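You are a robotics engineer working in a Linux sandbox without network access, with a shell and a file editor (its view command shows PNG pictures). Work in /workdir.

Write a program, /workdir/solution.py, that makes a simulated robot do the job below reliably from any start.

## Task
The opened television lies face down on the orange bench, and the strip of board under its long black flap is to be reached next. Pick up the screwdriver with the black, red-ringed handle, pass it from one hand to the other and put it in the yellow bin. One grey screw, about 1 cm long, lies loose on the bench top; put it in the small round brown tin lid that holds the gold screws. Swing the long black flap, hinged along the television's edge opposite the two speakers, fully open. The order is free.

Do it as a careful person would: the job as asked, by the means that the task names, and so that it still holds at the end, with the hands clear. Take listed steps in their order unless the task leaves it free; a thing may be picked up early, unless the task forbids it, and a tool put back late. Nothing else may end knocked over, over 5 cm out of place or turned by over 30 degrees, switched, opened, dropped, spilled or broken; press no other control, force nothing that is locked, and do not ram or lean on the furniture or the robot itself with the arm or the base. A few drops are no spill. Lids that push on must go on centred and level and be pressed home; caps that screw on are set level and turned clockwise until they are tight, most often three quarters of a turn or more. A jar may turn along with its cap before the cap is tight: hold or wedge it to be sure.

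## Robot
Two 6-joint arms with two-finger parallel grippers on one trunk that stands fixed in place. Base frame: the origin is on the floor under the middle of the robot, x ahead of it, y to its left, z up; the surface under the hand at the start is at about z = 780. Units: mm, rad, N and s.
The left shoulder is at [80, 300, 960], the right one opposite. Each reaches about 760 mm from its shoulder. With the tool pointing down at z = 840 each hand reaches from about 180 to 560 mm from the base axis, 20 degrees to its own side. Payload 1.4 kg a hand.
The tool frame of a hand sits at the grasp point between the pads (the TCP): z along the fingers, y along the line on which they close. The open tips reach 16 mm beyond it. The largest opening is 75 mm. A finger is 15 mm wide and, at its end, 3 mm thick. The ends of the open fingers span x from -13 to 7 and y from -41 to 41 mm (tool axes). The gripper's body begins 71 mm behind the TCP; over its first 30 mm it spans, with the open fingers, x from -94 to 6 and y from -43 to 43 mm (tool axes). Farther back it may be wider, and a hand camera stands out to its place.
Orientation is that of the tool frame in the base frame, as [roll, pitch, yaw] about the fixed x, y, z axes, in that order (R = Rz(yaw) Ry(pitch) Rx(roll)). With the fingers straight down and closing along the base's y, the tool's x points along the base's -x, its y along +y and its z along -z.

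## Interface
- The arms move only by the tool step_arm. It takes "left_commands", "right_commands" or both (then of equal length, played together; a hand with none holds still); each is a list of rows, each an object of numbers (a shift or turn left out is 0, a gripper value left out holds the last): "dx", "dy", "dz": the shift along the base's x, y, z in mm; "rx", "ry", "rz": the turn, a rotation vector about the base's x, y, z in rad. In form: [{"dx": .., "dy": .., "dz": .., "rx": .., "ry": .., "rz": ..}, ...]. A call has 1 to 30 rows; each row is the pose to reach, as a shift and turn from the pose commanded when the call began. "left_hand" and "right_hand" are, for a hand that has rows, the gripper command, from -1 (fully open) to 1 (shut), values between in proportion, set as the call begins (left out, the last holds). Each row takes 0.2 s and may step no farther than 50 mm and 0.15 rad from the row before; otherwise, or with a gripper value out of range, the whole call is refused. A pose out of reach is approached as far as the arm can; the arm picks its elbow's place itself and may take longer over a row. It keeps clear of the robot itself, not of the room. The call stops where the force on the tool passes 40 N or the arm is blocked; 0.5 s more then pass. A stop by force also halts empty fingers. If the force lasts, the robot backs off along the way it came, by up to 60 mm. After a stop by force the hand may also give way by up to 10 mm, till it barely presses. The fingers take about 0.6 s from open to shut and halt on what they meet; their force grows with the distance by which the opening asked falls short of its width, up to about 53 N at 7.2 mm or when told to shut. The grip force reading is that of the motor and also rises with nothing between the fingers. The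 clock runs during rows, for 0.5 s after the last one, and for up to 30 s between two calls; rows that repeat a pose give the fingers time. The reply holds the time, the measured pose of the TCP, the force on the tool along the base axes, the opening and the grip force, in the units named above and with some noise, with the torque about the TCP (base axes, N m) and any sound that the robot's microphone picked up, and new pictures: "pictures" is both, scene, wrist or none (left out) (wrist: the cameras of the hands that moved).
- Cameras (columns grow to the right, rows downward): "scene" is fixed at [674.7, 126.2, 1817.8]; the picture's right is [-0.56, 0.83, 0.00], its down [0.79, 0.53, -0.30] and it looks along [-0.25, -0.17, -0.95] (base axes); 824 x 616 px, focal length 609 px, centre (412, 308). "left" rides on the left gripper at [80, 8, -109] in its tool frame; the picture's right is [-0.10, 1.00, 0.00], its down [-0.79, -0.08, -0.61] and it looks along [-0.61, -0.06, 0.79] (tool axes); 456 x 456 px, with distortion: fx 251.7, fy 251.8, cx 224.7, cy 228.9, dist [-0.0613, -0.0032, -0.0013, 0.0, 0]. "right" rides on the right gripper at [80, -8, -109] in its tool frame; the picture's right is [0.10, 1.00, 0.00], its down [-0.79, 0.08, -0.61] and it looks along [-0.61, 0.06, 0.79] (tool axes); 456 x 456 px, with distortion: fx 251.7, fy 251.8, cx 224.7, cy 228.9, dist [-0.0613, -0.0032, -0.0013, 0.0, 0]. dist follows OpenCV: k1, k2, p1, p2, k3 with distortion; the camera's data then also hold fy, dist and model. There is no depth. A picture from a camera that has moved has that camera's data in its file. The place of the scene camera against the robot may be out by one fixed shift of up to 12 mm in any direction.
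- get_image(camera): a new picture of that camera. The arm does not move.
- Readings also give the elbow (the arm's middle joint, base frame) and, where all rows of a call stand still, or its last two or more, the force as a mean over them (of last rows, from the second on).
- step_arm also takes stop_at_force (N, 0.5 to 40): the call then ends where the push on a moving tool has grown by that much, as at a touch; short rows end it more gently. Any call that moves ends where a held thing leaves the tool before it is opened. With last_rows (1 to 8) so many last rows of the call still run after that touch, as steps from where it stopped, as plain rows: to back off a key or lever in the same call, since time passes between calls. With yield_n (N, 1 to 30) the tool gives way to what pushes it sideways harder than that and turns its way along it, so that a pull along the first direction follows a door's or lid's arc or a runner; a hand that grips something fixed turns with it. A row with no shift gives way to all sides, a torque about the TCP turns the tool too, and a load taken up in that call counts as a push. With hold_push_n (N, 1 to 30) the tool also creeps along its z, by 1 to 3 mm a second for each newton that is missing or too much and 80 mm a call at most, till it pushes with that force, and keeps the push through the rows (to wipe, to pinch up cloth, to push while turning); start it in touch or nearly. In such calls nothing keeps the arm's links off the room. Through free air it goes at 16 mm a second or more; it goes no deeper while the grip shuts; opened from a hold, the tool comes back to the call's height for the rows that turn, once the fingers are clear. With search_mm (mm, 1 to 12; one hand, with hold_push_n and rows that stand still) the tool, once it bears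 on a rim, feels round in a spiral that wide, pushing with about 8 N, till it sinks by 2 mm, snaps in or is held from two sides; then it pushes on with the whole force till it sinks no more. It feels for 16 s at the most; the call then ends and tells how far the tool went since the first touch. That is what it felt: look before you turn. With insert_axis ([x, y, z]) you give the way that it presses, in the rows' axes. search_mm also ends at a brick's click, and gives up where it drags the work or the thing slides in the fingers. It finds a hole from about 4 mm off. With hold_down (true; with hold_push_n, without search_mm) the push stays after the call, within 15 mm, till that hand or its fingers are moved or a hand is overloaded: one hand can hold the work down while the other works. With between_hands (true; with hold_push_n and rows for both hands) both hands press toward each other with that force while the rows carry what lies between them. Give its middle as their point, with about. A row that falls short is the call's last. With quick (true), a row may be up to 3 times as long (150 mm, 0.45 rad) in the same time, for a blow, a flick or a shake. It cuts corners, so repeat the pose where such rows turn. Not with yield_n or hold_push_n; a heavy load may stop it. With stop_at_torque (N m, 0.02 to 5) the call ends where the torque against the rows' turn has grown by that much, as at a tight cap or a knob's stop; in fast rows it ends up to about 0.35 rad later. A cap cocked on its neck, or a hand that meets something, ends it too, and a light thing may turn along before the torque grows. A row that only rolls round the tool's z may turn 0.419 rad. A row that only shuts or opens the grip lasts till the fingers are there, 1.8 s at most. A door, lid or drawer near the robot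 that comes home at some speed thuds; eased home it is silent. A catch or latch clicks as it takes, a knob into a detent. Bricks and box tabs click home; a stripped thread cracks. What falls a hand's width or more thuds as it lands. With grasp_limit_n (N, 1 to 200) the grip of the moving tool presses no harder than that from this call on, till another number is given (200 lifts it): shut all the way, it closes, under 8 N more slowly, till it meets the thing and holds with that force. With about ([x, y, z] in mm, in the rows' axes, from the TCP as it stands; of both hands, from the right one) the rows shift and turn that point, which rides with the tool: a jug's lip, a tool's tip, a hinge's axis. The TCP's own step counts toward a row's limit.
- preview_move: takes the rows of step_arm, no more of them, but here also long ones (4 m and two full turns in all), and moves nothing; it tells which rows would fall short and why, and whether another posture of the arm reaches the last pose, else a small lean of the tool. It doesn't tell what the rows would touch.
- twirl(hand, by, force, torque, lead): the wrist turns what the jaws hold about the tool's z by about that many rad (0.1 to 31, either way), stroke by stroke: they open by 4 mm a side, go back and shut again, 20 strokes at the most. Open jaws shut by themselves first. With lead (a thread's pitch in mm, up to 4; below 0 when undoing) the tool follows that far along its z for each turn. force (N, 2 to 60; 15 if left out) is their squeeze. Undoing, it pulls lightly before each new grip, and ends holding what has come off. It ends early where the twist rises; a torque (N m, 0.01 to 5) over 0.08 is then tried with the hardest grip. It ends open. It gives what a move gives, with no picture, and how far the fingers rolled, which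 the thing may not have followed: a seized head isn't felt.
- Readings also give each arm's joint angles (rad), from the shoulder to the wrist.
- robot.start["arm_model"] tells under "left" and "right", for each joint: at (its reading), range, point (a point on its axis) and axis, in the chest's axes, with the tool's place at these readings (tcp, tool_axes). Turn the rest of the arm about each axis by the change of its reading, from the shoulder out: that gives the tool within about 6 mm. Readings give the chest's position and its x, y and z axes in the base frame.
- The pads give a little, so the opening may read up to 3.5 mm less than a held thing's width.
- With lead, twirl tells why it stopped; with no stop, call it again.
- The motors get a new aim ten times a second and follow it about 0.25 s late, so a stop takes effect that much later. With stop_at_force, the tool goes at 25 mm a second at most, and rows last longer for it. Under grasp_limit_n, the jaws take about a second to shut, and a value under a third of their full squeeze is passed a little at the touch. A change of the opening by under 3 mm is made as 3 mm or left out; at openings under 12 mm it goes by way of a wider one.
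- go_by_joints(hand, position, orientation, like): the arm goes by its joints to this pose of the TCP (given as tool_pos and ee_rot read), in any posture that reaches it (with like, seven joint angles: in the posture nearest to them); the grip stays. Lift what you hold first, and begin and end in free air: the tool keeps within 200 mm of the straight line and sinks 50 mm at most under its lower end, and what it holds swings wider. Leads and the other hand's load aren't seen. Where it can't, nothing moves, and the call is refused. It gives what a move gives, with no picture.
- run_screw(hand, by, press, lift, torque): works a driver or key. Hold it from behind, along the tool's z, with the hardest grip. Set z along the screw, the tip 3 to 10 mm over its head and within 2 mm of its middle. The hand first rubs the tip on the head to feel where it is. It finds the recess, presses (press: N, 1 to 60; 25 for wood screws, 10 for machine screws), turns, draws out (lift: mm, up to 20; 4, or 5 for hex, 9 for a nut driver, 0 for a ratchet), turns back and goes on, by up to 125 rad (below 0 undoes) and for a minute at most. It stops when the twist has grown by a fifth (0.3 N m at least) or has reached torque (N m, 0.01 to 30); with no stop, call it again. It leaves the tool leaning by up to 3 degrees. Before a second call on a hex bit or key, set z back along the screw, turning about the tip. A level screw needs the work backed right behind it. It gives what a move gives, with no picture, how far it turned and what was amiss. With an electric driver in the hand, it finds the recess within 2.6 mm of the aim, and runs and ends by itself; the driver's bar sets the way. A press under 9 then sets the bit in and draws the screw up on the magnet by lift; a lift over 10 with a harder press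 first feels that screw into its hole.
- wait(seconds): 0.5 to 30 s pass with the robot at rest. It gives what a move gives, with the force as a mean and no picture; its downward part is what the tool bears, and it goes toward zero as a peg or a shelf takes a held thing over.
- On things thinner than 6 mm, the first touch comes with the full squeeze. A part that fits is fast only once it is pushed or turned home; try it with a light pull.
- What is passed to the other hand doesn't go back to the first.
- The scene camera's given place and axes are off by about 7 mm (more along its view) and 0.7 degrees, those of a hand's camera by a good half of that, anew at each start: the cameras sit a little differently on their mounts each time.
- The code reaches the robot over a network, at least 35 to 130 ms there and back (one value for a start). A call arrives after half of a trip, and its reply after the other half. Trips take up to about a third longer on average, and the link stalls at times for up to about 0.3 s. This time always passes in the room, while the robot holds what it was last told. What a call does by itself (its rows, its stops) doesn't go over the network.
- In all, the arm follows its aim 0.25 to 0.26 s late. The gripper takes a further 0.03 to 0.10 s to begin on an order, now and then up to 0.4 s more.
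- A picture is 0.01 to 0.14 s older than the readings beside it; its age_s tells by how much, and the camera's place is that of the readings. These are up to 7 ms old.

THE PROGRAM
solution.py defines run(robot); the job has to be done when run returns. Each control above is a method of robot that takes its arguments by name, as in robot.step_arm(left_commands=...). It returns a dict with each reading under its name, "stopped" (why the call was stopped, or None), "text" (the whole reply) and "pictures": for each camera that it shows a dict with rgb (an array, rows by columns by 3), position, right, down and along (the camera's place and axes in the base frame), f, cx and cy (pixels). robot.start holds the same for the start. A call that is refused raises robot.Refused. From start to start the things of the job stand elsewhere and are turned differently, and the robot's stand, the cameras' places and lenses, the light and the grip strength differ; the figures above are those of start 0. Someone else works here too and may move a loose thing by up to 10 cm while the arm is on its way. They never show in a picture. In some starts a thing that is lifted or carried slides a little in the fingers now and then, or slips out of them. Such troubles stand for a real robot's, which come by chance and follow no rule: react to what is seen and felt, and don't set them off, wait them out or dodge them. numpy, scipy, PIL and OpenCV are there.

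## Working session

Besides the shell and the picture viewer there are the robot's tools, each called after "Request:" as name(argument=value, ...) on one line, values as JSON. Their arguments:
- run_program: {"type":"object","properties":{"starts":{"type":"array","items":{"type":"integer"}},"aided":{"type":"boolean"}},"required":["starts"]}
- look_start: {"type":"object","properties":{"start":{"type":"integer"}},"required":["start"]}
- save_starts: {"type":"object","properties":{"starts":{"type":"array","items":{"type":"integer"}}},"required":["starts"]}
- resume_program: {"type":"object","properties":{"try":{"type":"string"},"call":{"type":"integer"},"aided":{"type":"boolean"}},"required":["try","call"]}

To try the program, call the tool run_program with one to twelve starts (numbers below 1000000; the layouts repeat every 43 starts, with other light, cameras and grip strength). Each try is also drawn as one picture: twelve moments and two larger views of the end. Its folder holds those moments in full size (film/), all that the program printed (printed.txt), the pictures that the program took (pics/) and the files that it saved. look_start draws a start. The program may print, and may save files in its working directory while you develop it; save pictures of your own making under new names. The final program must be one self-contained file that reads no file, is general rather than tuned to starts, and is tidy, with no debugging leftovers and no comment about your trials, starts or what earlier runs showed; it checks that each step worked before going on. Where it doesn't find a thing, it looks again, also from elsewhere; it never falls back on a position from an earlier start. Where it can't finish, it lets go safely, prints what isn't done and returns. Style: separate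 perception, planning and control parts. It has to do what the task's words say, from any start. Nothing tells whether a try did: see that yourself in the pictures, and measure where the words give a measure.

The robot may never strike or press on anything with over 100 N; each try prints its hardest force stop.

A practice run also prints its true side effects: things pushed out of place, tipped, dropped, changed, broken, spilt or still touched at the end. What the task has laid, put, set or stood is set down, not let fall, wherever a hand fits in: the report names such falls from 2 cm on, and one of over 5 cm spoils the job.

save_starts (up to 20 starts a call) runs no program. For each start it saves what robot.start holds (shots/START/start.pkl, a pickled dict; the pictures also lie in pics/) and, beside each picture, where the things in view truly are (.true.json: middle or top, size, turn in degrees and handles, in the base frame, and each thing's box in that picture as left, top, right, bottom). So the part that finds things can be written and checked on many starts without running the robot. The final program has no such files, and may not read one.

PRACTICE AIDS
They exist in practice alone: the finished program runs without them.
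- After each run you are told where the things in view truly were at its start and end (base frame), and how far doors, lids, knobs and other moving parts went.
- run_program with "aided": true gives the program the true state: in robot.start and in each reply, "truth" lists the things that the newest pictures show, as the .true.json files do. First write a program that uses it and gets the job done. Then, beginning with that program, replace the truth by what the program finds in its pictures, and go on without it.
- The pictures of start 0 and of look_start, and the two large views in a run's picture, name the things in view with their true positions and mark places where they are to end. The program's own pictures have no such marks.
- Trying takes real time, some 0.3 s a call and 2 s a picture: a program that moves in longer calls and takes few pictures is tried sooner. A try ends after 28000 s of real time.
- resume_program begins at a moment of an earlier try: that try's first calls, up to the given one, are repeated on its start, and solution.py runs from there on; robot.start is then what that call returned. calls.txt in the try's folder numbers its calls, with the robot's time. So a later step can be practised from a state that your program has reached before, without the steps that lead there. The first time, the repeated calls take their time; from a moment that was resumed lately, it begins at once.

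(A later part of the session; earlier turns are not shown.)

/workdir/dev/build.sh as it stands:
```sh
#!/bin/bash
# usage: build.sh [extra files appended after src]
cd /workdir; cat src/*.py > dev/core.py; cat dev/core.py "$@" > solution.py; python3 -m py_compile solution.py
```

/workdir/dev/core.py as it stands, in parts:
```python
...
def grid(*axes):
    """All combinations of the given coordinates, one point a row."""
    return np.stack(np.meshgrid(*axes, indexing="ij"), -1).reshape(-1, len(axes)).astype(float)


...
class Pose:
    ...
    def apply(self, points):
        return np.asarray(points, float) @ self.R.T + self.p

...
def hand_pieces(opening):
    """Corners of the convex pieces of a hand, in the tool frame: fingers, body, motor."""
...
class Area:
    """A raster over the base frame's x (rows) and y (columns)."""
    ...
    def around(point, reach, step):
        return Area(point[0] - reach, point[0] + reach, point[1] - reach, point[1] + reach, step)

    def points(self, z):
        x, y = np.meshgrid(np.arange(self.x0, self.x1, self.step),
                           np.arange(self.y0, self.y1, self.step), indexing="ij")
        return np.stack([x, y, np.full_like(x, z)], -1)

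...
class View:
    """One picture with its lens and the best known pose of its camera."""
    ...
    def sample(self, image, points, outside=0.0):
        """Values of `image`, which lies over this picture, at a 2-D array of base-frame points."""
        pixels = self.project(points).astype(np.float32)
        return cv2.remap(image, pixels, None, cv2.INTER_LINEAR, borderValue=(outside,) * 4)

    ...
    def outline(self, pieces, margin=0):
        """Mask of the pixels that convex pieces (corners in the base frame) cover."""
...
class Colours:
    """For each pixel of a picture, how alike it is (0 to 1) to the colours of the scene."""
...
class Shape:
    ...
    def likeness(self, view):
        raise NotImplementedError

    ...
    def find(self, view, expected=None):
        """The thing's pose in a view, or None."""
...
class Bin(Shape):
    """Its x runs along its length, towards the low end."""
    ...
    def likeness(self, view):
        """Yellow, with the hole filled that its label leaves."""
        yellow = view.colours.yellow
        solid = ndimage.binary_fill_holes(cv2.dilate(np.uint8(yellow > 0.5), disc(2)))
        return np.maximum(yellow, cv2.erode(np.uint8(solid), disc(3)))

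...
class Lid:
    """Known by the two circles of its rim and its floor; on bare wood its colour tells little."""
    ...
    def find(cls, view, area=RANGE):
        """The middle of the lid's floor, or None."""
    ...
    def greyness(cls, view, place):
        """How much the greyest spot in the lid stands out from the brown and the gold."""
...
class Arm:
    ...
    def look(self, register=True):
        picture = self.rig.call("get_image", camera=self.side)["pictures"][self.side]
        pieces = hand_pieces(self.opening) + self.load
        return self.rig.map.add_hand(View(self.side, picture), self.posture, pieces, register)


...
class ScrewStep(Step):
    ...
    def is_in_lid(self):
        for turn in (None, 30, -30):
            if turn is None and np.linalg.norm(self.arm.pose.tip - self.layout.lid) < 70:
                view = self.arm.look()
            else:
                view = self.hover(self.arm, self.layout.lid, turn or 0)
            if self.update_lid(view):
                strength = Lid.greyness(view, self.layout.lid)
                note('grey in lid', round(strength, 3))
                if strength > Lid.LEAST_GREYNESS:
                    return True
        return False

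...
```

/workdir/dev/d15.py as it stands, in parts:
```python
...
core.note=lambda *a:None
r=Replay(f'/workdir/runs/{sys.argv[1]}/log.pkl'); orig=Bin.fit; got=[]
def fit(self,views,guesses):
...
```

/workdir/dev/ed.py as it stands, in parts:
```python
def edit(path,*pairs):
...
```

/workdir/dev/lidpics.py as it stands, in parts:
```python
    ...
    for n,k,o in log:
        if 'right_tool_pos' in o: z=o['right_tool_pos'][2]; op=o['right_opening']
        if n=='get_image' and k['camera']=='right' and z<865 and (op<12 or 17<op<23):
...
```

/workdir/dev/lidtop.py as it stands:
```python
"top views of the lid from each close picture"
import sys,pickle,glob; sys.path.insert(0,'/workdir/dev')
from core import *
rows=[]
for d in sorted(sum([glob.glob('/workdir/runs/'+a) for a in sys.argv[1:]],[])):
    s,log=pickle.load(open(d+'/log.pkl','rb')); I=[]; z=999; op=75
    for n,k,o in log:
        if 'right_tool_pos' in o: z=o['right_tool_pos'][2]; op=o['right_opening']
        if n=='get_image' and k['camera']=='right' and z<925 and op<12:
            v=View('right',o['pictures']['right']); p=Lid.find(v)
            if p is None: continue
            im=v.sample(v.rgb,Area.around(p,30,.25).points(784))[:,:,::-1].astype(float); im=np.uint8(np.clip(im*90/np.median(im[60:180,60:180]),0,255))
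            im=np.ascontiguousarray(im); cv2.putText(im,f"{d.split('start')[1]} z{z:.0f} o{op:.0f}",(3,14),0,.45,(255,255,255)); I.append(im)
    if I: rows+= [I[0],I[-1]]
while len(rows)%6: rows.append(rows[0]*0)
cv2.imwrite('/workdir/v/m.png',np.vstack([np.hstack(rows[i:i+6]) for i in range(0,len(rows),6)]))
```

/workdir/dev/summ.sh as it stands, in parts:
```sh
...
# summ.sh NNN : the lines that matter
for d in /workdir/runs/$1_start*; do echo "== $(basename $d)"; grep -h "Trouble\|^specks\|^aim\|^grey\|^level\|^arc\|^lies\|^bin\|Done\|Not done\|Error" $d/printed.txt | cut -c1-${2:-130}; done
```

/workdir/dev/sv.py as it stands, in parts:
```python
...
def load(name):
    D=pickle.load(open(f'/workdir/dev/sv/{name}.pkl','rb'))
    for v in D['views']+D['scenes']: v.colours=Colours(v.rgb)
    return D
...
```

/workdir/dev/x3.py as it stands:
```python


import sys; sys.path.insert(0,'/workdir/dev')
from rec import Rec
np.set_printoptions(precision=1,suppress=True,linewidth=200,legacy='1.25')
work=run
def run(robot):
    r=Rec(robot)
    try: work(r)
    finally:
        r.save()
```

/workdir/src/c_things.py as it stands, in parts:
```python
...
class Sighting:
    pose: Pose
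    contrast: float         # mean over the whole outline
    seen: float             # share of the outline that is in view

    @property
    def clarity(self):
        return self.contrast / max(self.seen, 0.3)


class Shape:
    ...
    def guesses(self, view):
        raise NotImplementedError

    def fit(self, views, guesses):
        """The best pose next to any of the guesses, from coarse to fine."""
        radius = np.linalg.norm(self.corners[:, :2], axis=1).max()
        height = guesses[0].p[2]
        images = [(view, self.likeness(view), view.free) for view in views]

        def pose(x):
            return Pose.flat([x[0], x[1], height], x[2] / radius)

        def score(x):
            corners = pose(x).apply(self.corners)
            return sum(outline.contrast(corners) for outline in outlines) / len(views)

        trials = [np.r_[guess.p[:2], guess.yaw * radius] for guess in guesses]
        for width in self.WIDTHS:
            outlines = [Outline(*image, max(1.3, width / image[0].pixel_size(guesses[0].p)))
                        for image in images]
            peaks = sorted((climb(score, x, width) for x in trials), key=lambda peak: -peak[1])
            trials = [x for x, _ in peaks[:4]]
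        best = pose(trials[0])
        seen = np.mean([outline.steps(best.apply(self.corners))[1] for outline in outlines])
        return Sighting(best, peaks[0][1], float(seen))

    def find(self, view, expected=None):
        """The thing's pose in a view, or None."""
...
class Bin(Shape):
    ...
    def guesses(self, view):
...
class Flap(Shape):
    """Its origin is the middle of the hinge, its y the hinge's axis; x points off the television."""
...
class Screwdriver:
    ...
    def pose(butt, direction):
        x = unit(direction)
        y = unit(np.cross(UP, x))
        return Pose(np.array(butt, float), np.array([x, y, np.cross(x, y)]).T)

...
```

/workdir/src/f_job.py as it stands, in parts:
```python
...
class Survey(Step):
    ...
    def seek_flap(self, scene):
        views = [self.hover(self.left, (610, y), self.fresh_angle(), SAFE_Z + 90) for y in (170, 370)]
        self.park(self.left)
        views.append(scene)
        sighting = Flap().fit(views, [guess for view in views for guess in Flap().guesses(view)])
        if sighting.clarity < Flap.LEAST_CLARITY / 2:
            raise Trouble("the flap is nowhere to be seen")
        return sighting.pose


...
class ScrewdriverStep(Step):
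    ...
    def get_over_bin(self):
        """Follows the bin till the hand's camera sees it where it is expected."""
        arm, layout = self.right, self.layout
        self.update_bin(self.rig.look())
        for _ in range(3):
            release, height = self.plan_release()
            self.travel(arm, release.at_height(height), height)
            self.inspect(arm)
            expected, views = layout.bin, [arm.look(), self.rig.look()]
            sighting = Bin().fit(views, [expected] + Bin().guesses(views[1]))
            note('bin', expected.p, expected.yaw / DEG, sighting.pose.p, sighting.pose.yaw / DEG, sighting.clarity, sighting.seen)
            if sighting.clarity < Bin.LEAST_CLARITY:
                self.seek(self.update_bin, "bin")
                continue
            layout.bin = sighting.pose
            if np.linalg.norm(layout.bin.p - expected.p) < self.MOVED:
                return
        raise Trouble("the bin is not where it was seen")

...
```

```bash
cd /workdir && cat src/b_camera.py
```

```text
# =================================================================================================
# Perception: cameras and the map
# =================================================================================================

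@dataclass(frozen=True)
class Area:
    """A raster over the base frame's x (rows) and y (columns)."""
    x0: float
    x1: float
    y0: float
    y1: float
    step: float

    @staticmethod
    def around(point, reach, step):
        return Area(point[0] - reach, point[0] + reach, point[1] - reach, point[1] + reach, step)

    def points(self, z):
        x, y = np.meshgrid(np.arange(self.x0, self.x1, self.step),
                           np.arange(self.y0, self.y1, self.step), indexing="ij")
        return np.stack([x, y, np.full_like(x, z)], -1)

    def holds(self, points):
        x, y = points[..., 0], points[..., 1]
        return (x > self.x0) & (x < self.x1) & (y > self.y0) & (y < self.y1)

    def point(self, row, column, z):
        return np.stack(np.broadcast_arrays(self.x0 + row * self.step,
                                            self.y0 + column * self.step, z), -1).astype(float)


WORKSPACE = Area(230, 830, -660, 640, 1.0)


class View:
    """One picture with its lens and the best known pose of its camera."""

    def __init__(self, camera, picture):
        self.camera = camera
        self.rgb = np.ascontiguousarray(picture["rgb"], dtype=np.uint8)
        axes = np.array([picture["right"], picture["down"], picture["along"]]).T
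        self.pose = Pose(np.array(picture["position"], float),
                         Rotation.from_matrix(axes).as_matrix())
        self.focal = np.array([picture["f"], picture.get("fy", picture["f"])], float)
        self.centre = np.array([picture["cx"], picture["cy"]], float)
        self.distortion = np.array(picture.get("dist", np.zeros(5)), float)
        self.free = np.ones(self.rgb.shape[:2], np.uint8)       # 0 where the own hand is seen
        self.colours = Colours(self.rgb)
        yellow = cv2.morphologyEx(np.uint8(self.colours.yellow > 0.5), cv2.MORPH_OPEN, disc(2))
        self.yellow_patches = cv2.dilate(yellow, disc(2))

    def from_tool(self):
        """This hand camera's view with the tool frame in place of the base frame."""
        view = copy(self)
        view.pose = self.tool.inverse() @ self.pose
        return view

    def project(self, points):
        """Pixels of base-frame points; those far outside the field of view land off the picture."""
        local = self.pose.local(points)
        depth = np.maximum(local[..., 2], 1e-3)
        x, y = local[..., 0] / depth, local[..., 1] / depth
        k1, k2, p1, p2, k3 = self.distortion
        r2 = np.minimum(x * x + y * y, 2.5)
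        gain = 1 + r2 * (k1 + r2 * (k2 + r2 * k3))
        bent = np.stack([x * gain + 2 * p1 * x * y + p2 * (r2 + 2 * x * x),
                         y * gain + 2 * p2 * x * y + p1 * (r2 + 2 * y * y)], -1)
        return np.clip(bent * self.focal + self.centre, -1e4, 1e4)

    def slopes(self, pixels):
        """x/z and y/z, in the camera's axes, of the rays through these pixels."""
        lens = np.array([[self.focal[0], 0, self.centre[0]], [0, self.focal[1], self.centre[1]],
                         [0, 0, 1]])
        pixels = np.asarray(pixels, float).reshape(-1, 1, 2)
        return cv2.undistortPoints(pixels, lens, self.distortion).reshape(-1, 2)

    def rays(self, pixels):
        slopes = self.slopes(pixels)
        return np.c_[slopes, np.ones(len(slopes))] @ self.pose.R.T

    def on_plane(self, pixels, z):
        rays = self.rays(pixels)
        return self.pose.p + rays * ((z - self.pose.p[2]) / rays[:, 2])[:, None]

    def sample(self, image, points, outside=0.0):
        """Values of `image`, which lies over this picture, at a 2-D array of base-frame points."""
        pixels = self.project(points).astype(np.float32)
        return cv2.remap(image, pixels, None, cv2.INTER_LINEAR, borderValue=(outside,) * 4)

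    def pixel_size(self, points):
        return np.linalg.norm(np.asarray(points) - self.pose.p, axis=-1) / self.focal[0]

    def outline(self, pieces, margin=0):
        """Mask of the pixels that convex pieces (corners in the base frame) cover."""
        mask = np.zeros(self.rgb.shape[:2], np.uint8)
        for corners in pieces:
            a, b = np.triu_indices(len(corners), 1)
            between = [corners[a] + share * (corners[b] - corners[a]) for share in (0.33, 0.67)]
            points = np.vstack([corners] + between)
            points = points[self.pose.local(points)[:, 2] > 10]
            if len(points) > 2:
                cv2.fillConvexPoly(mask, cv2.convexHull(self.project(points).astype(np.int32)), 1)
        return cv2.dilate(mask, disc(margin)) if margin else mask


def disc(radius):
    return cv2.getStructuringElement(cv2.MORPH_ELLIPSE, (2 * int(radius) + 1,) * 2)


def blurred(image, sigma):
    return cv2.GaussianBlur(image, (0, 0), sigma)


def ramp(value, low, high):
    return np.clip((value - low) / (high - low), 0, 1)


def band(value, low, high, soft):
    return ramp(value, low - soft, low + soft) * ramp(-value, -high - soft, -high + soft)


class Colours:
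    """For each pixel of a picture, how alike it is (0 to 1) to the colours of the scene."""

    def __init__(self, rgb):
        self.rgb = blurred(rgb.astype(np.float32) / 255, 0.7)
        hue, self.saturation, self.value = cv2.split(cv2.cvtColor(self.rgb, cv2.COLOR_RGB2HSV))
        self.hue = (hue + 180) % 360 - 180
        self.light = max(float(np.percentile(self.value, 90)), 0.3)

    @property
    def orange(self):
        return band(self.hue, 9, 28, 2) * ramp(self.saturation, 0.5, 0.6)

    @property
    def wood(self):
        return band(self.hue, 15, 50, 3) * band(self.saturation, 0.17, 0.57, 0.03)

    @property
    def bench(self):
        """Paint or wood, in light or shade."""
        return band(self.hue, 3, 60, 3) * ramp(self.saturation, 0.08, 0.16)

    @property
    def yellow(self):
        return band(self.hue, 26, 65, 3) * ramp(self.saturation * self.hue / 60, 0.26, 0.36)

    @property
    def teal(self):
        return ramp(abs(self.hue), 150, 165) * ramp(self.saturation, 0.35, 0.55)

    @property
    def red(self):
        red, green, blue = cv2.split(self.rgb / self.light)
        return ramp(red - green - 2.5 * np.maximum(green - blue, 0), 0.04, 0.3)


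class Outline:
    """Measures how well the outline of a convex body lies on an edge in a picture."""

    SAMPLES = 96

    def __init__(self, view, likeness, free, width):
        self.view, self.width = view, width
        self.image = blurred(np.dstack([likeness, free]).astype(np.float32), 0.7 * width)

    def steps(self, corners):
        """Along the outline: the rise of the likeness on the way in, and whether that is seen."""
        hull = cv2.convexHull(self.view.project(corners).astype(np.float32))[:, 0]
        sides = np.roll(hull, -1, 0) - hull
        lengths = np.linalg.norm(sides, axis=1) + 1e-6
        ends = np.cumsum(lengths)
        stations = (np.arange(self.SAMPLES) + 0.5) / self.SAMPLES * ends[-1]
        k = np.searchsorted(ends, stations)
        along = sides[k] / lengths[k, None]
        points = hull[k] + along * (stations - ends[k] + lengths[k])[:, None]
        inward = along[:, ::-1] * [-self.width, self.width]
        inside, outside = cv2.remap(self.image, np.float32([points + inward, points - inward]), None,
                                    cv2.INTER_LINEAR)
        return inside[:, 0] - outside[:, 0], ramp(np.minimum(inside[:, 1], outside[:, 1]), 0.6, 1)

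    def contrast(self, corners):
        rise, seen = self.steps(corners)
        return float(np.mean(rise * seen))


def climb(score, start, stride):
    """The arguments at the peak of `score` next to `start`, and the peak's height."""
    simplex = np.vstack([start, start + stride * np.eye(len(start))])
    best = optimize.minimize(lambda x: -score(x), start, method="Nelder-Mead",
                             options=dict(initial_simplex=simplex, xatol=stride / 25, fatol=1))
    return best.x, -best.fun


def measure_mount(views, mount):
    """The camera's pose in the tool frame, from the open fingers' dark ends in its pictures."""
    lens = copy(views[0])
    darkness = np.max([view.rgb.max(2) for view in views], 0) / -100
    tips = [finger_piece(FINGER_END, side, FULL_OPENING) for side in (-1, 1)]

    def changed(change):
        return Pose(mount.p + change[:3], mount.R @ rotation(UP * change[3] / 40))

    def score(change):
        lens.pose = changed(change)
        return sum(map(outline.contrast, tips)) - 1e-4 * change @ change

    change = np.zeros(4)
    for width in (6, 3, 1.5):
        outline = Outline(lens, darkness, np.ones_like(darkness), width)
        change, _ = climb(score, change, width / 2)
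    return changed(change)


def bench_front(view):
    """A point on the bench's front edge: a bare strip of wood lies before the orange paint."""
    area, strip_width = Area(200, 560, -600, -40, 2.0), 72
    share = view.sample(view.colours.orange, area.points(BENCH_Z)).mean(1)
    row = ndimage.gaussian_filter1d(share, 3, order=1).argmax()
    return area.point(row, 150, BENCH_Z) - strip_width * X_AXIS


@dataclass(frozen=True)
class Posture:
    """An arm's joint readings, and the history that decides where in its play each joint is."""
    q: np.ndarray
    flank: np.ndarray = field(default_factory=lambda: np.zeros(6))
    travel: np.ndarray = field(default_factory=lambda: np.zeros(6))

    def moved_to(self, q):
        change = q - self.q
        return Posture(q, np.clip(self.flank + change / 0.005, -1, 1), self.travel + abs(change))


class Features:
    """Key points of a view, found in the picture as it looks from straight above."""

    HEIGHT = BENCH_Z + 5
    HAND_RANGE = 430

    def __init__(self, view):
        area = WORKSPACE
        if view.camera != "scene":
            x, y = view.pose.p[:2]
            reach = self.HAND_RANGE
            area = Area(max(area.x0, x - reach), min(area.x1, x + reach),
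                        max(area.y0, y - reach), min(area.y1, y + reach), 0.8)
        plane = area.points(self.HEIGHT)
        usable = view.sample(view.free & ~view.yellow_patches, plane)
        if view.camera != "scene":
            usable[np.linalg.norm(plane - view.pose.p, axis=-1) > self.HAND_RANGE] = 0
        left, top, width, height = cv2.boundingRect(usable)
        self.places, self.descriptors = np.zeros((0, 3)), np.zeros((0, 128), np.float32)
        if min(width, height) > 30:
            window = np.s_[top:top + height, left:left + width]
            grey = view.sample(cv2.cvtColor(view.rgb, cv2.COLOR_RGB2GRAY), plane[window])
            mask = cv2.erode(usable[window], disc(6), borderValue=0)
            keys, found = cv2.SIFT_create(2500, contrastThreshold=0.012).detectAndCompute(grey, mask)
            if keys:
                columns, rows = np.array([key.pt for key in keys]).T - 0.25
                self.places = area.point(rows + top, columns + left, self.HEIGHT)
                self.descriptors = np.sqrt(found / found.sum(1, keepdims=True))
        self.landmarks = np.full(len(self.places), -1)
        self.slopes, self.on_bench = np.zeros((0, 2)), np.zeros(0, bool)
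        if len(self.places):
            self.slopes = view.slopes(view.project(self.places))
            share = blurred(view.colours.orange + view.colours.wood, 7)
            self.on_bench = view.sample(share, self.places[None])[0] > 0.8

    def matches(self, other, gate, front):
        """Index pairs of alike points, behind x = `front`, on one of up to two common planes."""
        if min(len(self.places), len(other.places)) < 12:
            return np.zeros((0, 2), int)
        mine, theirs = self.places[:, :2], other.places[:, :2]
        likeness = self.descriptors @ other.descriptors.T
        for axis in (0, 1):
            likeness[abs(mine[:, None, axis] - theirs[None, :, axis]) > gate] = 0
        likeness[:, theirs[:, 0] < front] = 0
        i, j = np.arange(len(mine)), likeness.argmax(1)
        pairs = np.c_[i, j][(likeness.argmax(0)[j] == i) & (likeness[i, j] > 0.88)]
        kept = [pairs[:0]]
        for _ in range(2):
            if len(pairs) < 12:
                break
            warp, inliers = cv2.findHomography(mine[pairs[:, 0]], theirs[pairs[:, 1]],
                                               cv2.RANSAC, 2.5)
            if warp is None or inliers.sum() < 12:
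                break
            inliers = inliers.ravel() > 0
            kept.append(pairs[inliers])
            pairs = pairs[~inliers]
        return np.vstack(kept)


class Map:
    """Landmarks and camera poses, adjusted together.

    Each view has six unknowns: the errors of its arm's joint readings, or the shift and turn of
    the scene camera. Their prior ties the views of one arm together, so that the same model also
    predicts the error for postures from which no picture was taken.
    """

    OFFSET = np.array([0.7, 0.6, 0.7, 2.5, 2.5, 3.5]) * DEG      # fixed for a run
    PLAY = np.array([0.15, 0.2, 0.2, 0.2, 0.4, 0.2]) * DEG       # follows the last motion
    DRIFT = np.array([0.12, 0.15, 0.15, 0.2, 0.3, 0.2]) * DEG    # wanders as the joint travels
    DRIFT_TRAVEL = 0.15
    JITTER = 0.04 * DEG
    SCENE_ERROR = np.array([10, 10, 14, 0.7 * DEG, 0.7 * DEG, 0.7 * DEG])
    PIXEL_NOISE = 0.5
    PAIRS_PER_VIEW = 5
    MATCHES_PER_PAIR = 90

    def __init__(self, chains):
        self.chains = chains
        self.mounts, self.calibrated = {}, set()
        self.views = []
        self.landmarks = np.zeros((0, 3))
        self.on_bench = np.zeros(0, bool)
        self.random = np.random.default_rng(0)

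    def _covariance(self, a, b):
        """For each joint, the covariance of its reading errors at two lists of postures."""
        flank_a, flank_b = (np.array([p.flank for p in ps]).T for ps in (a, b))
        travel_a, travel_b = (np.array([p.travel for p in ps]).T for ps in (a, b))
        apart = abs(travel_a[:, :, None] - travel_b[:, None])
        offset, play, drift = (s[:, None, None] ** 2 for s in (self.OFFSET, self.PLAY, self.DRIFT))
        return (offset + play * flank_a[:, :, None] * flank_b[:, None]
                + drift * np.exp(-apart / self.DRIFT_TRAVEL))

    def _information(self, views):
        postures = [view.posture for view in views]
        return np.linalg.inv(self._covariance(postures, postures)
                             + self.JITTER ** 2 * np.eye(len(views)))

    def views_of(self, camera):
        return [view for view in self.views if view.camera == camera]

    def joint_error(self, side, posture):
        """True minus read joint angles that are to be expected in this posture."""
        views = self.views_of(side)
        if not views:
            return np.zeros(6)
        link = self._covariance([posture], [view.posture for view in views])[:, 0]
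        errors = np.array([view.error for view in views]).T
        return np.einsum("jn,jnm,jm->j", link, self._information(views), errors)

    def _place(self, view):
        """Sets the view's pose from its error; returns how the pose changes with the error."""
        if view.camera == "scene":
            view.pose = Pose(view.given.p + view.error[:3], rotation(view.error[3:]) @ view.given.R)
            return np.eye(6)
        chain, q = self.chains[view.camera], view.posture.q + view.error
        view.tool = chain.pose(q)
        view.pose = view.tool @ self.mounts[view.camera]
        return chain.jacobian(q, view.pose.p)

    def add_scene(self, view):
        """The scene camera is fixed: only its first picture enters the map."""
        known = self.views_of("scene")
        if known:
            view.pose = known[0].pose
        else:
            view.given, view.error = view.pose, np.zeros(6)
            self._front = view.pose.local(bench_front(view))
            self._register(view)
        return view

    @property
    def front(self):
        """The x of the bench's front edge."""
        return self.views_of("scene")[0].pose.apply(self._front)[0]

    def add_hand(self, view, posture, pieces, register=True):
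        """Places a hand camera's picture; `pieces` are the hand and its load, in the tool frame."""
        view.posture, view.pieces = posture, pieces
        view.error = self.joint_error(view.camera, posture)
        self._place(view)
        self._mask(view)
        if register:
            self._register(view)
        return view

    def _mask(self, view):
        margin = 2 if view.camera in self.calibrated else 15
        view.free = 1 - view.outline([view.tool.apply(piece) for piece in view.pieces], margin)

    def calibrate(self, side):
        """Corrects a hand camera's mount from the pictures so far, all with the hand open."""
        self.mounts[side] = measure_mount(self.views_of(side), self.mounts[side])
        self.calibrated.add(side)
        self.adjust()
        for view in self.views_of(side):
            self._place(view)
            self._mask(view)

    def _register(self, view):
        view.features = new = Features(view)
        gate = 35 if len(self.views_of(view.camera)) > 1 else 70
        for other in self._neighbours(view):
            old = other.features
            pairs = self.random.permutation(new.matches(old, gate, self.front + 8))
            pairs = pairs[new.landmarks[pairs[:, 0]] < 0]
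            order = np.argsort(-1 * (old.landmarks[pairs[:, 1]] >= 0) - old.on_bench[pairs[:, 1]],
                               kind="stable")
            mine, theirs = pairs[order][:self.MATCHES_PER_PAIR].T
            fresh = theirs[old.landmarks[theirs] < 0]
            old.landmarks[fresh] = len(self.landmarks) + np.arange(len(fresh))
            self.landmarks = np.vstack([self.landmarks, old.places[fresh]])
            self.on_bench = np.r_[self.on_bench, old.on_bench[fresh]]
            new.landmarks[mine] = old.landmarks[theirs]
        self.views.append(view)
        self.adjust()

    def _neighbours(self, view):
        """Earlier views that show much the same, the scene camera's among them."""
        places = view.features.places
        if not len(places):
            return []
        hands = [other for other in self.views
                 if other.camera != "scene" and len(other.features.places)]
        tree = cKDTree(places)
        shared = [np.isfinite(tree.query(other.features.places, distance_upper_bound=12)[0]).sum()
                  / (150 + np.linalg.norm(other.pose.p - view.pose.p)) for other in hands]
        best = [hands[k] for k in np.argsort(shared)[::-1][:self.PAIRS_PER_VIEW]]
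        return self.views_of("scene") + best

    def adjust(self):
        """Robust Gauss-Newton over all view errors and landmarks."""
        if not len(self.landmarks):
            return
        seen = [view.features.landmarks >= 0 for view in self.views]
        owner = np.concatenate([np.full(s.sum(), k) for k, s in enumerate(seen)])
        mark = np.concatenate([v.features.landmarks[s] for v, s in zip(self.views, seen)])
        slopes = np.vstack([v.features.slopes[s] for v, s in zip(self.views, seen)])
        prior = self._prior()
        for tolerance in (30, 8, 3, 1.5, 1.5):
            self._step(owner, mark, slopes, prior, np.where(owner == len(seen) - 1, tolerance,
                                                            min(tolerance, 3)))
        for view in self.views:
            self._place(view)
            known = view.features.landmarks >= 0
            rays = np.c_[view.features.slopes, np.ones(len(known))] @ view.pose.R.T
            reach = (Features.HEIGHT - view.pose.p[2]) / rays[:, 2]
            view.features.places = view.pose.p + rays * reach[:, None]

    def _prior(self):
        prior = np.zeros((len(self.views), 6, len(self.views), 6))
        for camera in {view.camera for view in self.views}:
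            index = [k for k, view in enumerate(self.views) if view.camera == camera]
            blocks = (self.SCENE_ERROR[:, None, None] ** -2.0 if camera == "scene"
                      else self._information(self.views_of(camera)))
            for joint, block in enumerate(blocks):
                prior[:, joint, :, joint][np.ix_(index, index)] = block
        return prior.reshape(6 * len(self.views), -1)

    def _step(self, owner, mark, slopes, prior, tolerance):
        motion = np.array([self._place(view) for view in self.views])[owner]
        axes = np.array([view.pose.R for view in self.views])[owner]
        scale = np.array([view.focal[0] for view in self.views])[owner] / self.PIXEL_NOISE
        arm = self.landmarks[mark] - np.array([view.pose.p for view in self.views])[owner]
        local = np.einsum("ni,nij->nj", arm, axes)
        depth = np.maximum(local[:, 2:], 20)
        miss = (local[:, :2] / depth - slopes) * scale[:, None]
        weight = 1 / np.sqrt(1 + (miss ** 2).sum(1) / tolerance ** 2)
        by_point = (axes[:, :, :2] - axes[:, :, 2:] * (local[:, :2] / depth)[:, None]).swapaxes(1, 2)
        by_point = by_point * (scale * weight / depth[:, 0])[:, None, None]
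        by_view = np.concatenate([-by_point, np.cross(by_point, arm[:, None])], 2) @ motion
        miss = (miss * weight[:, None]).ravel()

        rows, count = np.arange(len(mark) + 1), len(self.landmarks)
        A = sparse.bsr_array((by_view, owner, rows), shape=(len(miss), len(prior))).tocsr()
        B = sparse.bsr_array((by_point, mark, rows), shape=(len(miss), 3 * count)).tocsr()
        height = self.landmarks[:, 2] - np.where(self.on_bench, BENCH_Z, BENCH_Z + 15)
        stiffness = np.where(self.on_bench, 1 / (0.3 ** 2 + height ** 2 / 4), 1 / 150 ** 2)
        blocks = np.zeros((count, 3, 3)) + 1e-6 * np.eye(3)
        np.add.at(blocks, mark, by_point.swapaxes(1, 2) @ by_point)
        blocks[:, 2, 2] += stiffness
        pull = B.T @ miss + np.outer(stiffness * height, UP).ravel()
        inverse = sparse.bsr_array((np.linalg.inv(blocks), np.arange(count), np.arange(count + 1)))
        coupling = A.T @ B
        reduced = coupling @ inverse.tocsr()
        errors = np.concatenate([view.error for view in self.views])
        step = -np.linalg.solve((A.T @ A - reduced @ coupling.T).toarray() + prior,
                                A.T @ miss + prior @ errors - reduced @ pull)
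        self.landmarks = self.landmarks - (inverse @ (pull + coupling.T @ step)).reshape(-1, 3)
        for view, change in zip(self.views, step.reshape(-1, 6)):
            view.error = view.error + change
```

```bash
cd /workdir && cat > dev/d17.py <<'E'
import sys,pickle; sys.path.insert(0,'/workdir/dev')
from core import *
ims=[]
for n in sys.argv[2:]:
    rgb=cv2.imread(f'/workdir/runs/{sys.argv[1]}/pics/{n}.png')[...,::-1]
    import json; d=json.load(open(f'/workdir/runs/{sys.argv[1]}/pics/{n}.json')); 
    c=Colours(np.ascontiguousarray(rgb)); 
    class V: colours=c
    L=Bin().likeness(V)
    a=np.hstack([rgb[...,::-1],np.dstack([np.uint8(L*255)]*3)])
    ims.append(cv2.resize(a,None,fx=456/a.shape[0],fy=456/a.shape[0]))
    m=c.yellow>0.1
W=max(i.shape[1] for i in ims)
cv2.imwrite('/workdir/v/m.png',np.vstack([cv2.copyMakeBorder(i,0,0,0,W-i.shape[1],0) for i in ims]))
E
python3 dev/d17.py 019_start24 151_right 152_scene && echo ok
```

```text
ok
```

View /workdir/v/m.png

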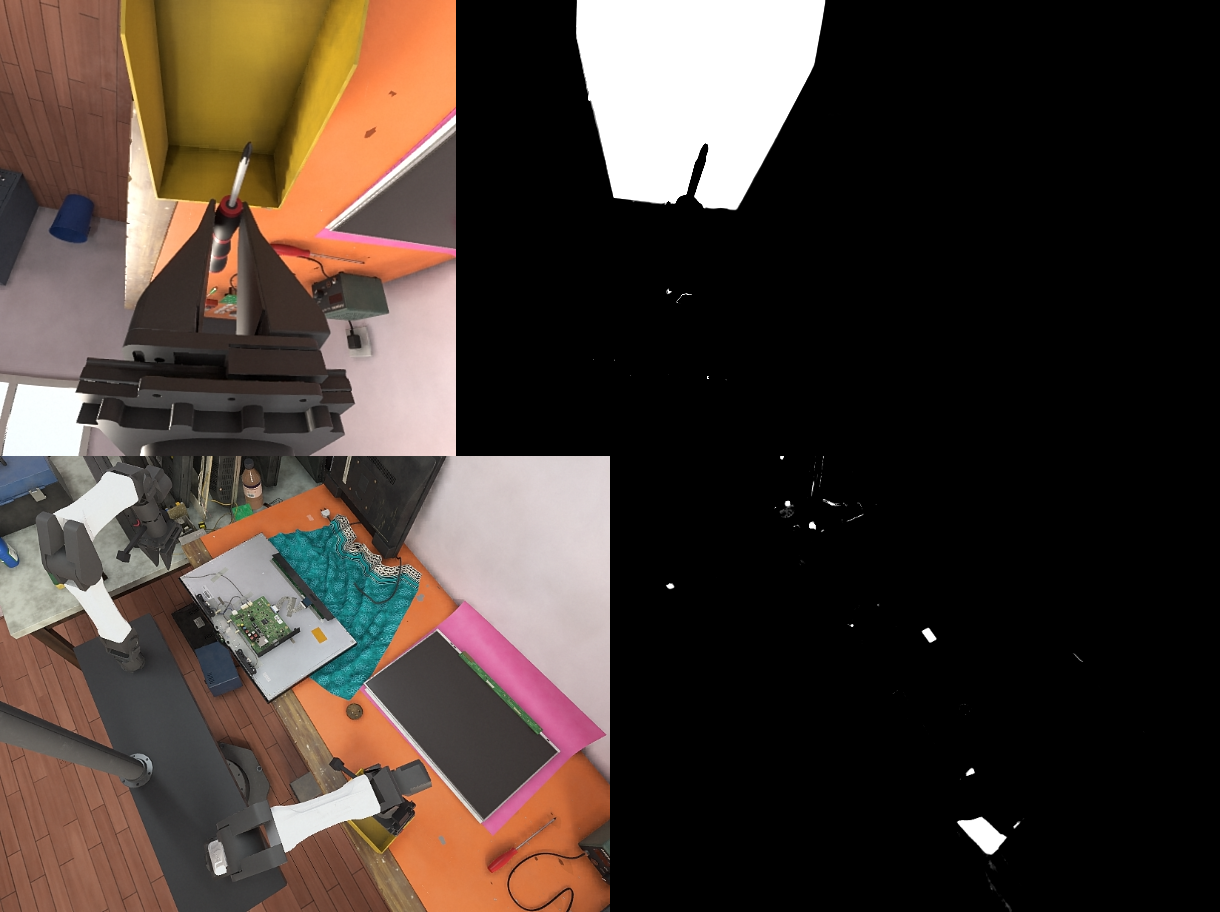

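```bash
cd /workdir && cat dev/d16.py; python3 dev/d16.py s 2>&1 | tail -35
```

```text
import sys,pickle,json,glob; sys.path.insert(0,'/workdir/dev')
from core import *
np.set_printoptions(precision=1,suppress=True,linewidth=200,legacy='1.25')
def scenes():
    for s in range(30):
        st=pickle.load(open(f'/workdir/shots/{s}/start.pkl','rb')); v=View('scene',st['pictures']['scene'])
        T=json.load(open(glob.glob(f'/workdir/shots/{s}/**/*scene*.true.json',recursive=True)[0]))
        T=T if isinstance(T,list) else T.get('things',T)
        t=[t for t in T if t['name']=='salvage bin']
        if t: yield f'{s}',v,t[0]
def parked():
    B={s:t for s,v,t in scenes()}
    for f in sorted(glob.glob('/workdir/runs/*/pics')):
        run=f.split('/')[-2]; P=sorted(glob.glob(f+'/*_scene.png'))
        s=str(int(run.split('start')[1])%43)
        if len(P)>1 and int(run[:3]) not in (3,4,10,11,12,13,16,17) and s in B:
            j=json.load(open(P[1][:-4]+'.json')); j['rgb']=cv2.imread(P[1])[...,::-1]
            yield run,View('scene',j),B[s]
if __name__=='__main__':
  ims=[]
  for name,v,t in (parked() if sys.argv[1]=='p' else scenes()):
    P=Bin().find(v); yaw=(t['yaw']-90)*DEG
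    if P is None: print(name,'none'); continue
    a=Bin().fit([v],[Pose.flat(P.p,yaw)]); b=Bin().fit([v],[Pose.flat(P.p,yaw+np.pi)])
    bad=abs(wrapped(P.yaw-yaw))>.3
    print(name,'BAD' if bad else '',(P.p-t['centre'])[:2],f'{a.contrast:.2f} {b.contrast:.2f} d{np.linalg.norm(a.pose.p-b.pose.p):.0f}',end=' | ')
    if bad or a.contrast<b.contrast+.03 or len(sys.argv)>2:
        x,y=np.int32(v.project(P.p+35*UP)); cut=lambda im:cv2.resize(cv2.copyMakeBorder(im,80,80,80,80,0)[y:y+160,x:x+160],None,fx=1.3,fy=1.3)
        im=np.vstack([cut(v.rgb[...,::-1].copy()),cut(np.uint8(np.dstack([Bin().likeness(v)]*3)*255))]); cv2.putText(im,name,(2,12),0,.45,(255,255,255)); ims.append(im)
  if ims: cv2.imwrite('/workdir/v/m.png',np.hstack(ims[:7]))
0  [ -9.7 -10.9] 0.44 0.43 d1 | 1  [12.3 -2.7] 0.53 0.46 d12 | 2  [-3.4 11. ] 0.56 0.55 d2 | 3  [ 15.5 -12.2] 0.40 0.35 d2 | 4 none
5  [-12.  14.] 0.52 0.49 d3 | 6  [-10.1 -10.3] 0.47 0.45 d0 | 7  [-4.4 16.4] 0.39 0.37 d6 | 8  [ 5.7 18.3] 0.40 0.36 d7 | 9  [-18.9  -8. ] 0.45 0.43 d0 | 10  [-18.6   6.7] 0.42 0.38 d6 | 11  [-0.7 -6.3] 0.45 0.45 d1 | 12 BAD [  5.5 -24.1] 0.41 0.42 d8 | 13  [-11.7   6.6] 0.40 0.39 d2 | 14 none
15  [-2.1 -6.1] 0.69 0.71 d1 | 16 BAD [14.4  2.8] 0.53 0.53 d3 | 17  [-7.1  0.6] 0.45 0.44 d2 | 18 BAD [-11.1 -20.1] 0.48 0.49 d7 | 19 BAD [-25.7  -3.9] 0.37 0.37 d0 | 20  [12.5 11.9] 0.56 0.52 d1 | 21  [ 12.8 -14.7] 0.48 0.42 d1 | 22  [ 10.6 -20.8] 0.42 0.41 d2 | 23  [ 1.8 11.1] 0.49 0.47 d3 | 24  [-10.6 -13.7] 0.48 0.47 d3 | 25  [-10.8  -7.7] 0.53 0.47 d0 | 26 none
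27  [-5.5 14.4] 0.42 0.37 d4 | 28  [ 1.5 -6.5] 0.43 0.43 d1 | 29  [ 7.1 -3.8] 0.46 0.42 d0 | 
```

```bash
cd /workdir && cat dev/ed.py && python3 - <<'E'
import sys; sys.path.insert(0,'dev')
from ed import edit
edit('src/c_things.py',
('''    pose: Pose
    contrast: float         # mean over the whole outline
    seen: float             # share of the outline that is in view

    @property
    def clarity(self):
        return self.contrast / max(self.seen, 0.3)
''','''    """A pose, and what the view that shows it best makes of it."""
    pose: Pose
    clarity: float          # mean contrast along the outline, as far as that is in view
    seen: float             # share of the outline that is in view
'''),
('''        best = pose(trials[0])
        seen = np.mean([outline.steps(best.apply(self.corners))[1] for outline in outlines])
        return Sighting(best, peaks[0][1], float(seen))
''','''        best = pose(trials[0])
        steps = [outline.steps(best.apply(self.corners)) for outline in outlines]
        return Sighting(best, *max((np.mean(rise * seen) / max(seen.mean(), 0.3), seen.mean())
                                   for rise, seen in steps))
'''),
('''    def fit(self, views, guesses):
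        """The best pose next to any of the guesses, from coarse to fine."""
''','''    def all_guesses(self, views):
        return [guess for view in views for guess in self.guesses(view)]

    def fit(self, views, guesses):
        """The best pose next to any of the guesses, from coarse to fine."""
'''))
edit('src/f_job.py',
("Flap().fit(views, [guess for view in views for guess in Flap().guesses(view)])","Flap().fit(views, Flap().all_guesses(views))"),
("[expected] + Bin().guesses(views[1])","[expected] + Bin().all_guesses(views)"))
E
dev/build.sh dev/x3.py; python3 dev/lidtop.py '018_start*' '019_start*' && echo ok
```

```text
def edit(path,*pairs):
    path='/workdir/src/'+path if '/' not in path else path
    s=open(path).read()
    for a,b in pairs:
        if isinstance(a,tuple):
            i=s.index(a[0]); j=s.index(a[1],i+1) if a[1] else len(s); s=s[:i]+b+s[j:]
        else:
            assert s.count(a)==1,(a,s.count(a))
            s=s.replace(a,b)
    open(path,'w').write(s)Traceback (most recent call last):
  File "/workdir/dev/lidtop.py", line 16, in <module>
    cv2.imwrite('/workdir/v/m.png',np.vstack([np.hstack(rows[i:i+6]) for i in range(0,len(rows),6)]))
                                   ~~~~~~~~~^^^^^^^^^^^^^^^^^^^^^^^^^^^^^^^^^^^^^^^^^^^^^^^^^^^^^^^^
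    return _nx.concatenate(arrs, 0, dtype=dtype, casting=casting)
           ~~~~~~~~~~~~~~~^^^^^^^^^^^^^^^^^^^^^^^^^^^^^^^^^^^^^^^
ValueError: all the input array dimensions except for the concatenation axis must match exactly, but along dimension 1, the array at index 0 has size 1441 and the array at index 2 has size 1440
```

```bash
cd /workdir && sed -i 's/im=np.ascontiguousarray(im); cv2.putText/im=np.ascontiguousarray(cv2.resize(im,(200,200))); cv2.putText/' dev/lidtop.py && python3 dev/lidtop.py '018_start*' '019_start*' && echo ok
```

```text
ok
```

View /workdir/v/m.png

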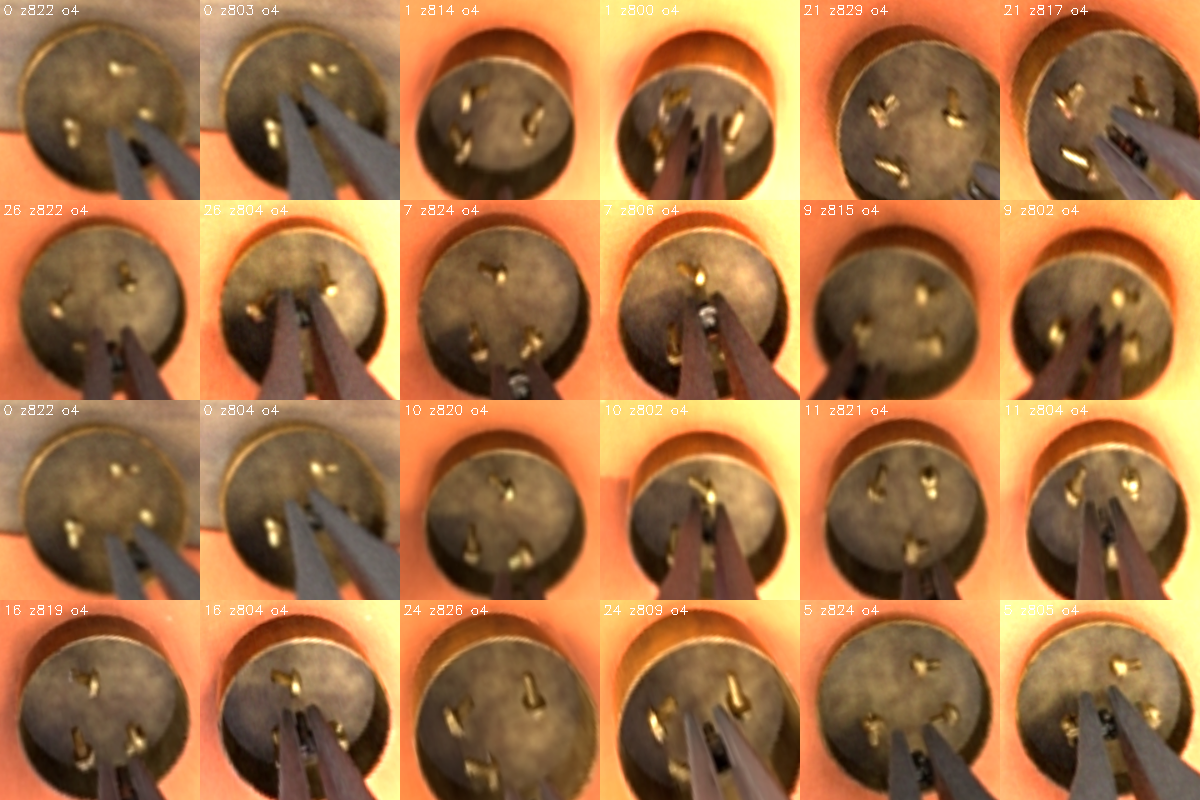

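```bash
cd /workdir && cat > dev/lidtop.py <<'E'
"top views of the lid before and after the release, with the greyness"
import sys,pickle,glob; sys.path.insert(0,'/workdir/dev')
import core
from core import *
rows=[]
for d in sorted(sum([glob.glob('/workdir/runs/'+a) for a in sys.argv[1:]],[])):
    s,log=pickle.load(open(d+'/log.pkl','rb')); A=[]; B=[]; z=999; op=75; last=None
    for n,k,o in log:
        if 'right_tool_pos' in o: z=o['right_tool_pos'][2]; op=o['right_opening']; last=o
        if n=='get_image' and k['camera']=='right' and z<925 and op<13.9:
            v=View('right',o['pictures']['right']); T=Pose(np.array(last['right_tool_pos']),Rotation.from_euler('xyz',last['right_ee_rot']).as_matrix())
            v.free=1-v.outline([T.apply(p) for p in hand_pieces(op)+[grid([-8,8],[-4,4],[5,19])]*(op<8)],8)
            p=Lid.find(v)
            if p is None: continue
            g=Lid.greyness(v,p)
            im=v.sample(v.rgb,Area.around(p,30,.25).points(784))[:,:,::-1].astype(float); im=np.uint8(np.clip(im*90/np.median(im[60:180,60:180]),0,255))
            im=np.ascontiguousarray(cv2.resize(im,(200,200))); cv2.putText(im,f"{d.split('start')[1]} o{op:.0f} g{g:.2f}",(3,14),0,.45,(255,255,255)); (A if op<8 else B).append(im)
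    if A: rows+= [A[0],B[-1] if B else A[0]*0]
while len(rows)%6: rows.append(rows[0]*0)
cv2.imwrite('/workdir/v/m.png',np.vstack([np.hstack(rows[i:i+6]) for i in range(0,len(rows),6)]))
E
python3 dev/lidtop.py '018_start*' '019_start*' && echo ok
```

```text
ok
```

View /workdir/v/m.png

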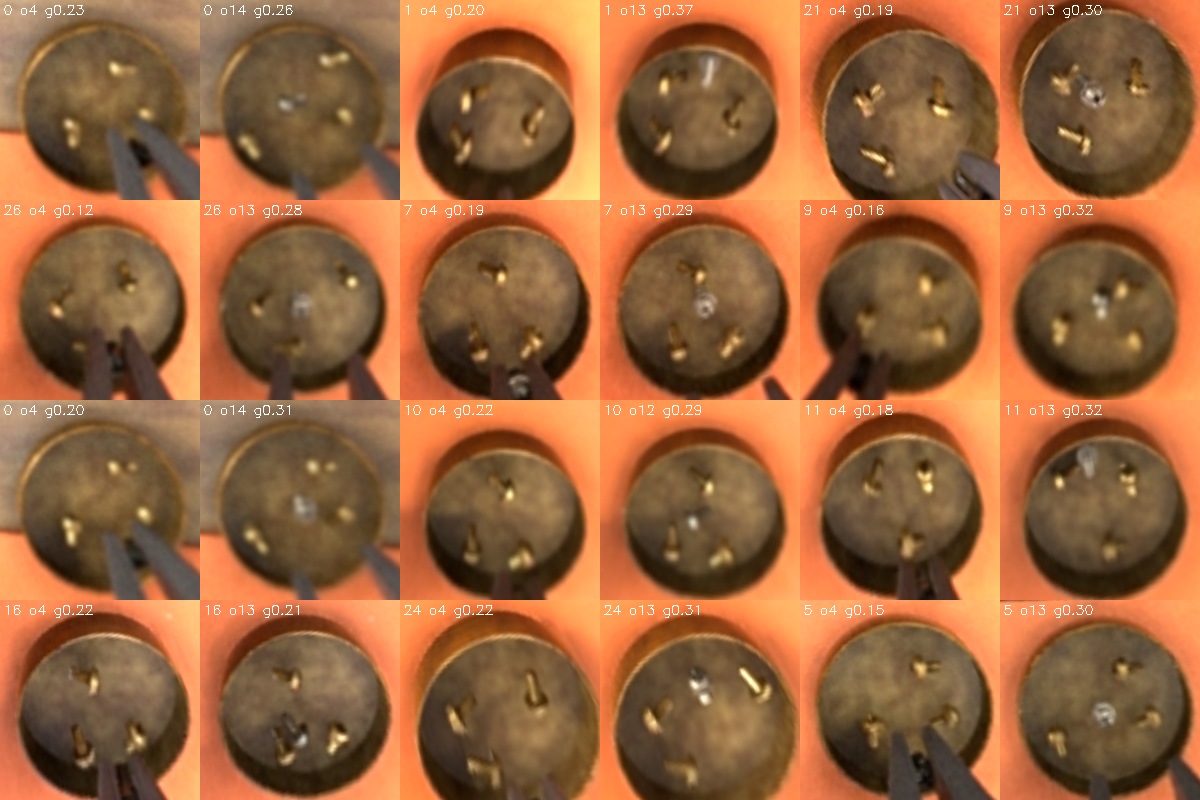

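```bash
cd /workdir && cat > dev/lidset.py <<'E'
"collects rectified lid views with/without the grey screw"
import sys,pickle,glob,os; sys.path.insert(0,'/workdir/dev')
from core import *
out=pickle.load(open('/workdir/dev/lidset.pkl','rb')) if os.path.exists('/workdir/dev/lidset.pkl') else {}
for d in sorted(glob.glob('/workdir/runs/*_start*')):
    name=d.split('/')[-1]
    if name in out or not os.path.exists(d+'/log.pkl'): continue
    out[name]=[]
    if 'grey in lid' not in open(d+'/printed.txt').read(): continue
    s,log=pickle.load(open(d+'/log.pkl','rb')); last=s; held=False; done=False
    if s['t']>1: continue
    for n,k,o in log:
        if 'right_tool_pos' in o: last=o
        op=last['right_opening']
        if 1<op<8: held=True
        if held and op>10: done=True
        if n=='get_image' and k['camera']=='right':
            v=View('right',o['pictures']['right']); T=Pose(np.array(last['right_tool_pos']),Rotation.from_euler('xyz',last['right_ee_rot']).as_matrix())
            v.free=1-v.outline([T.apply(p) for p in hand_pieces(op)+[grid([-8,8],[-4,4],[5,19])]*(op<8)],8)
            p=Lid.find(v)
            if p is None or Lid.last<.5 or np.linalg.norm(v.pose.p-p)>290: continue
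            out[name].append((done,v,p))
    print(name,len(out[name]),sum(x[0] for x in out[name]),flush=True)
pickle.dump(out,open('/workdir/dev/lidset.pkl','wb'))
E
time python3 dev/lidset.py; ls -la dev/lidset.pkl
```

```text
014_start3 6 1
015_start1 14 1
015_start25 10 4
015_start6 8 4
015_start8 7 0
018_start0 7 0
018_start1 6 1
018_start21 5 2
018_start26 6 1
018_start7 8 1
018_start9 10 1
019_start0 8 0
019_start10 10 1
019_start11 12 1
019_start16 10 1
019_start24 8 1
019_start5 13 1
-rw-r--r-- 1 agent agent 892578444 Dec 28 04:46 dev/lidset.pkl
real	2m3.536s
user	1m45.132s
sys	0m21.716s
```

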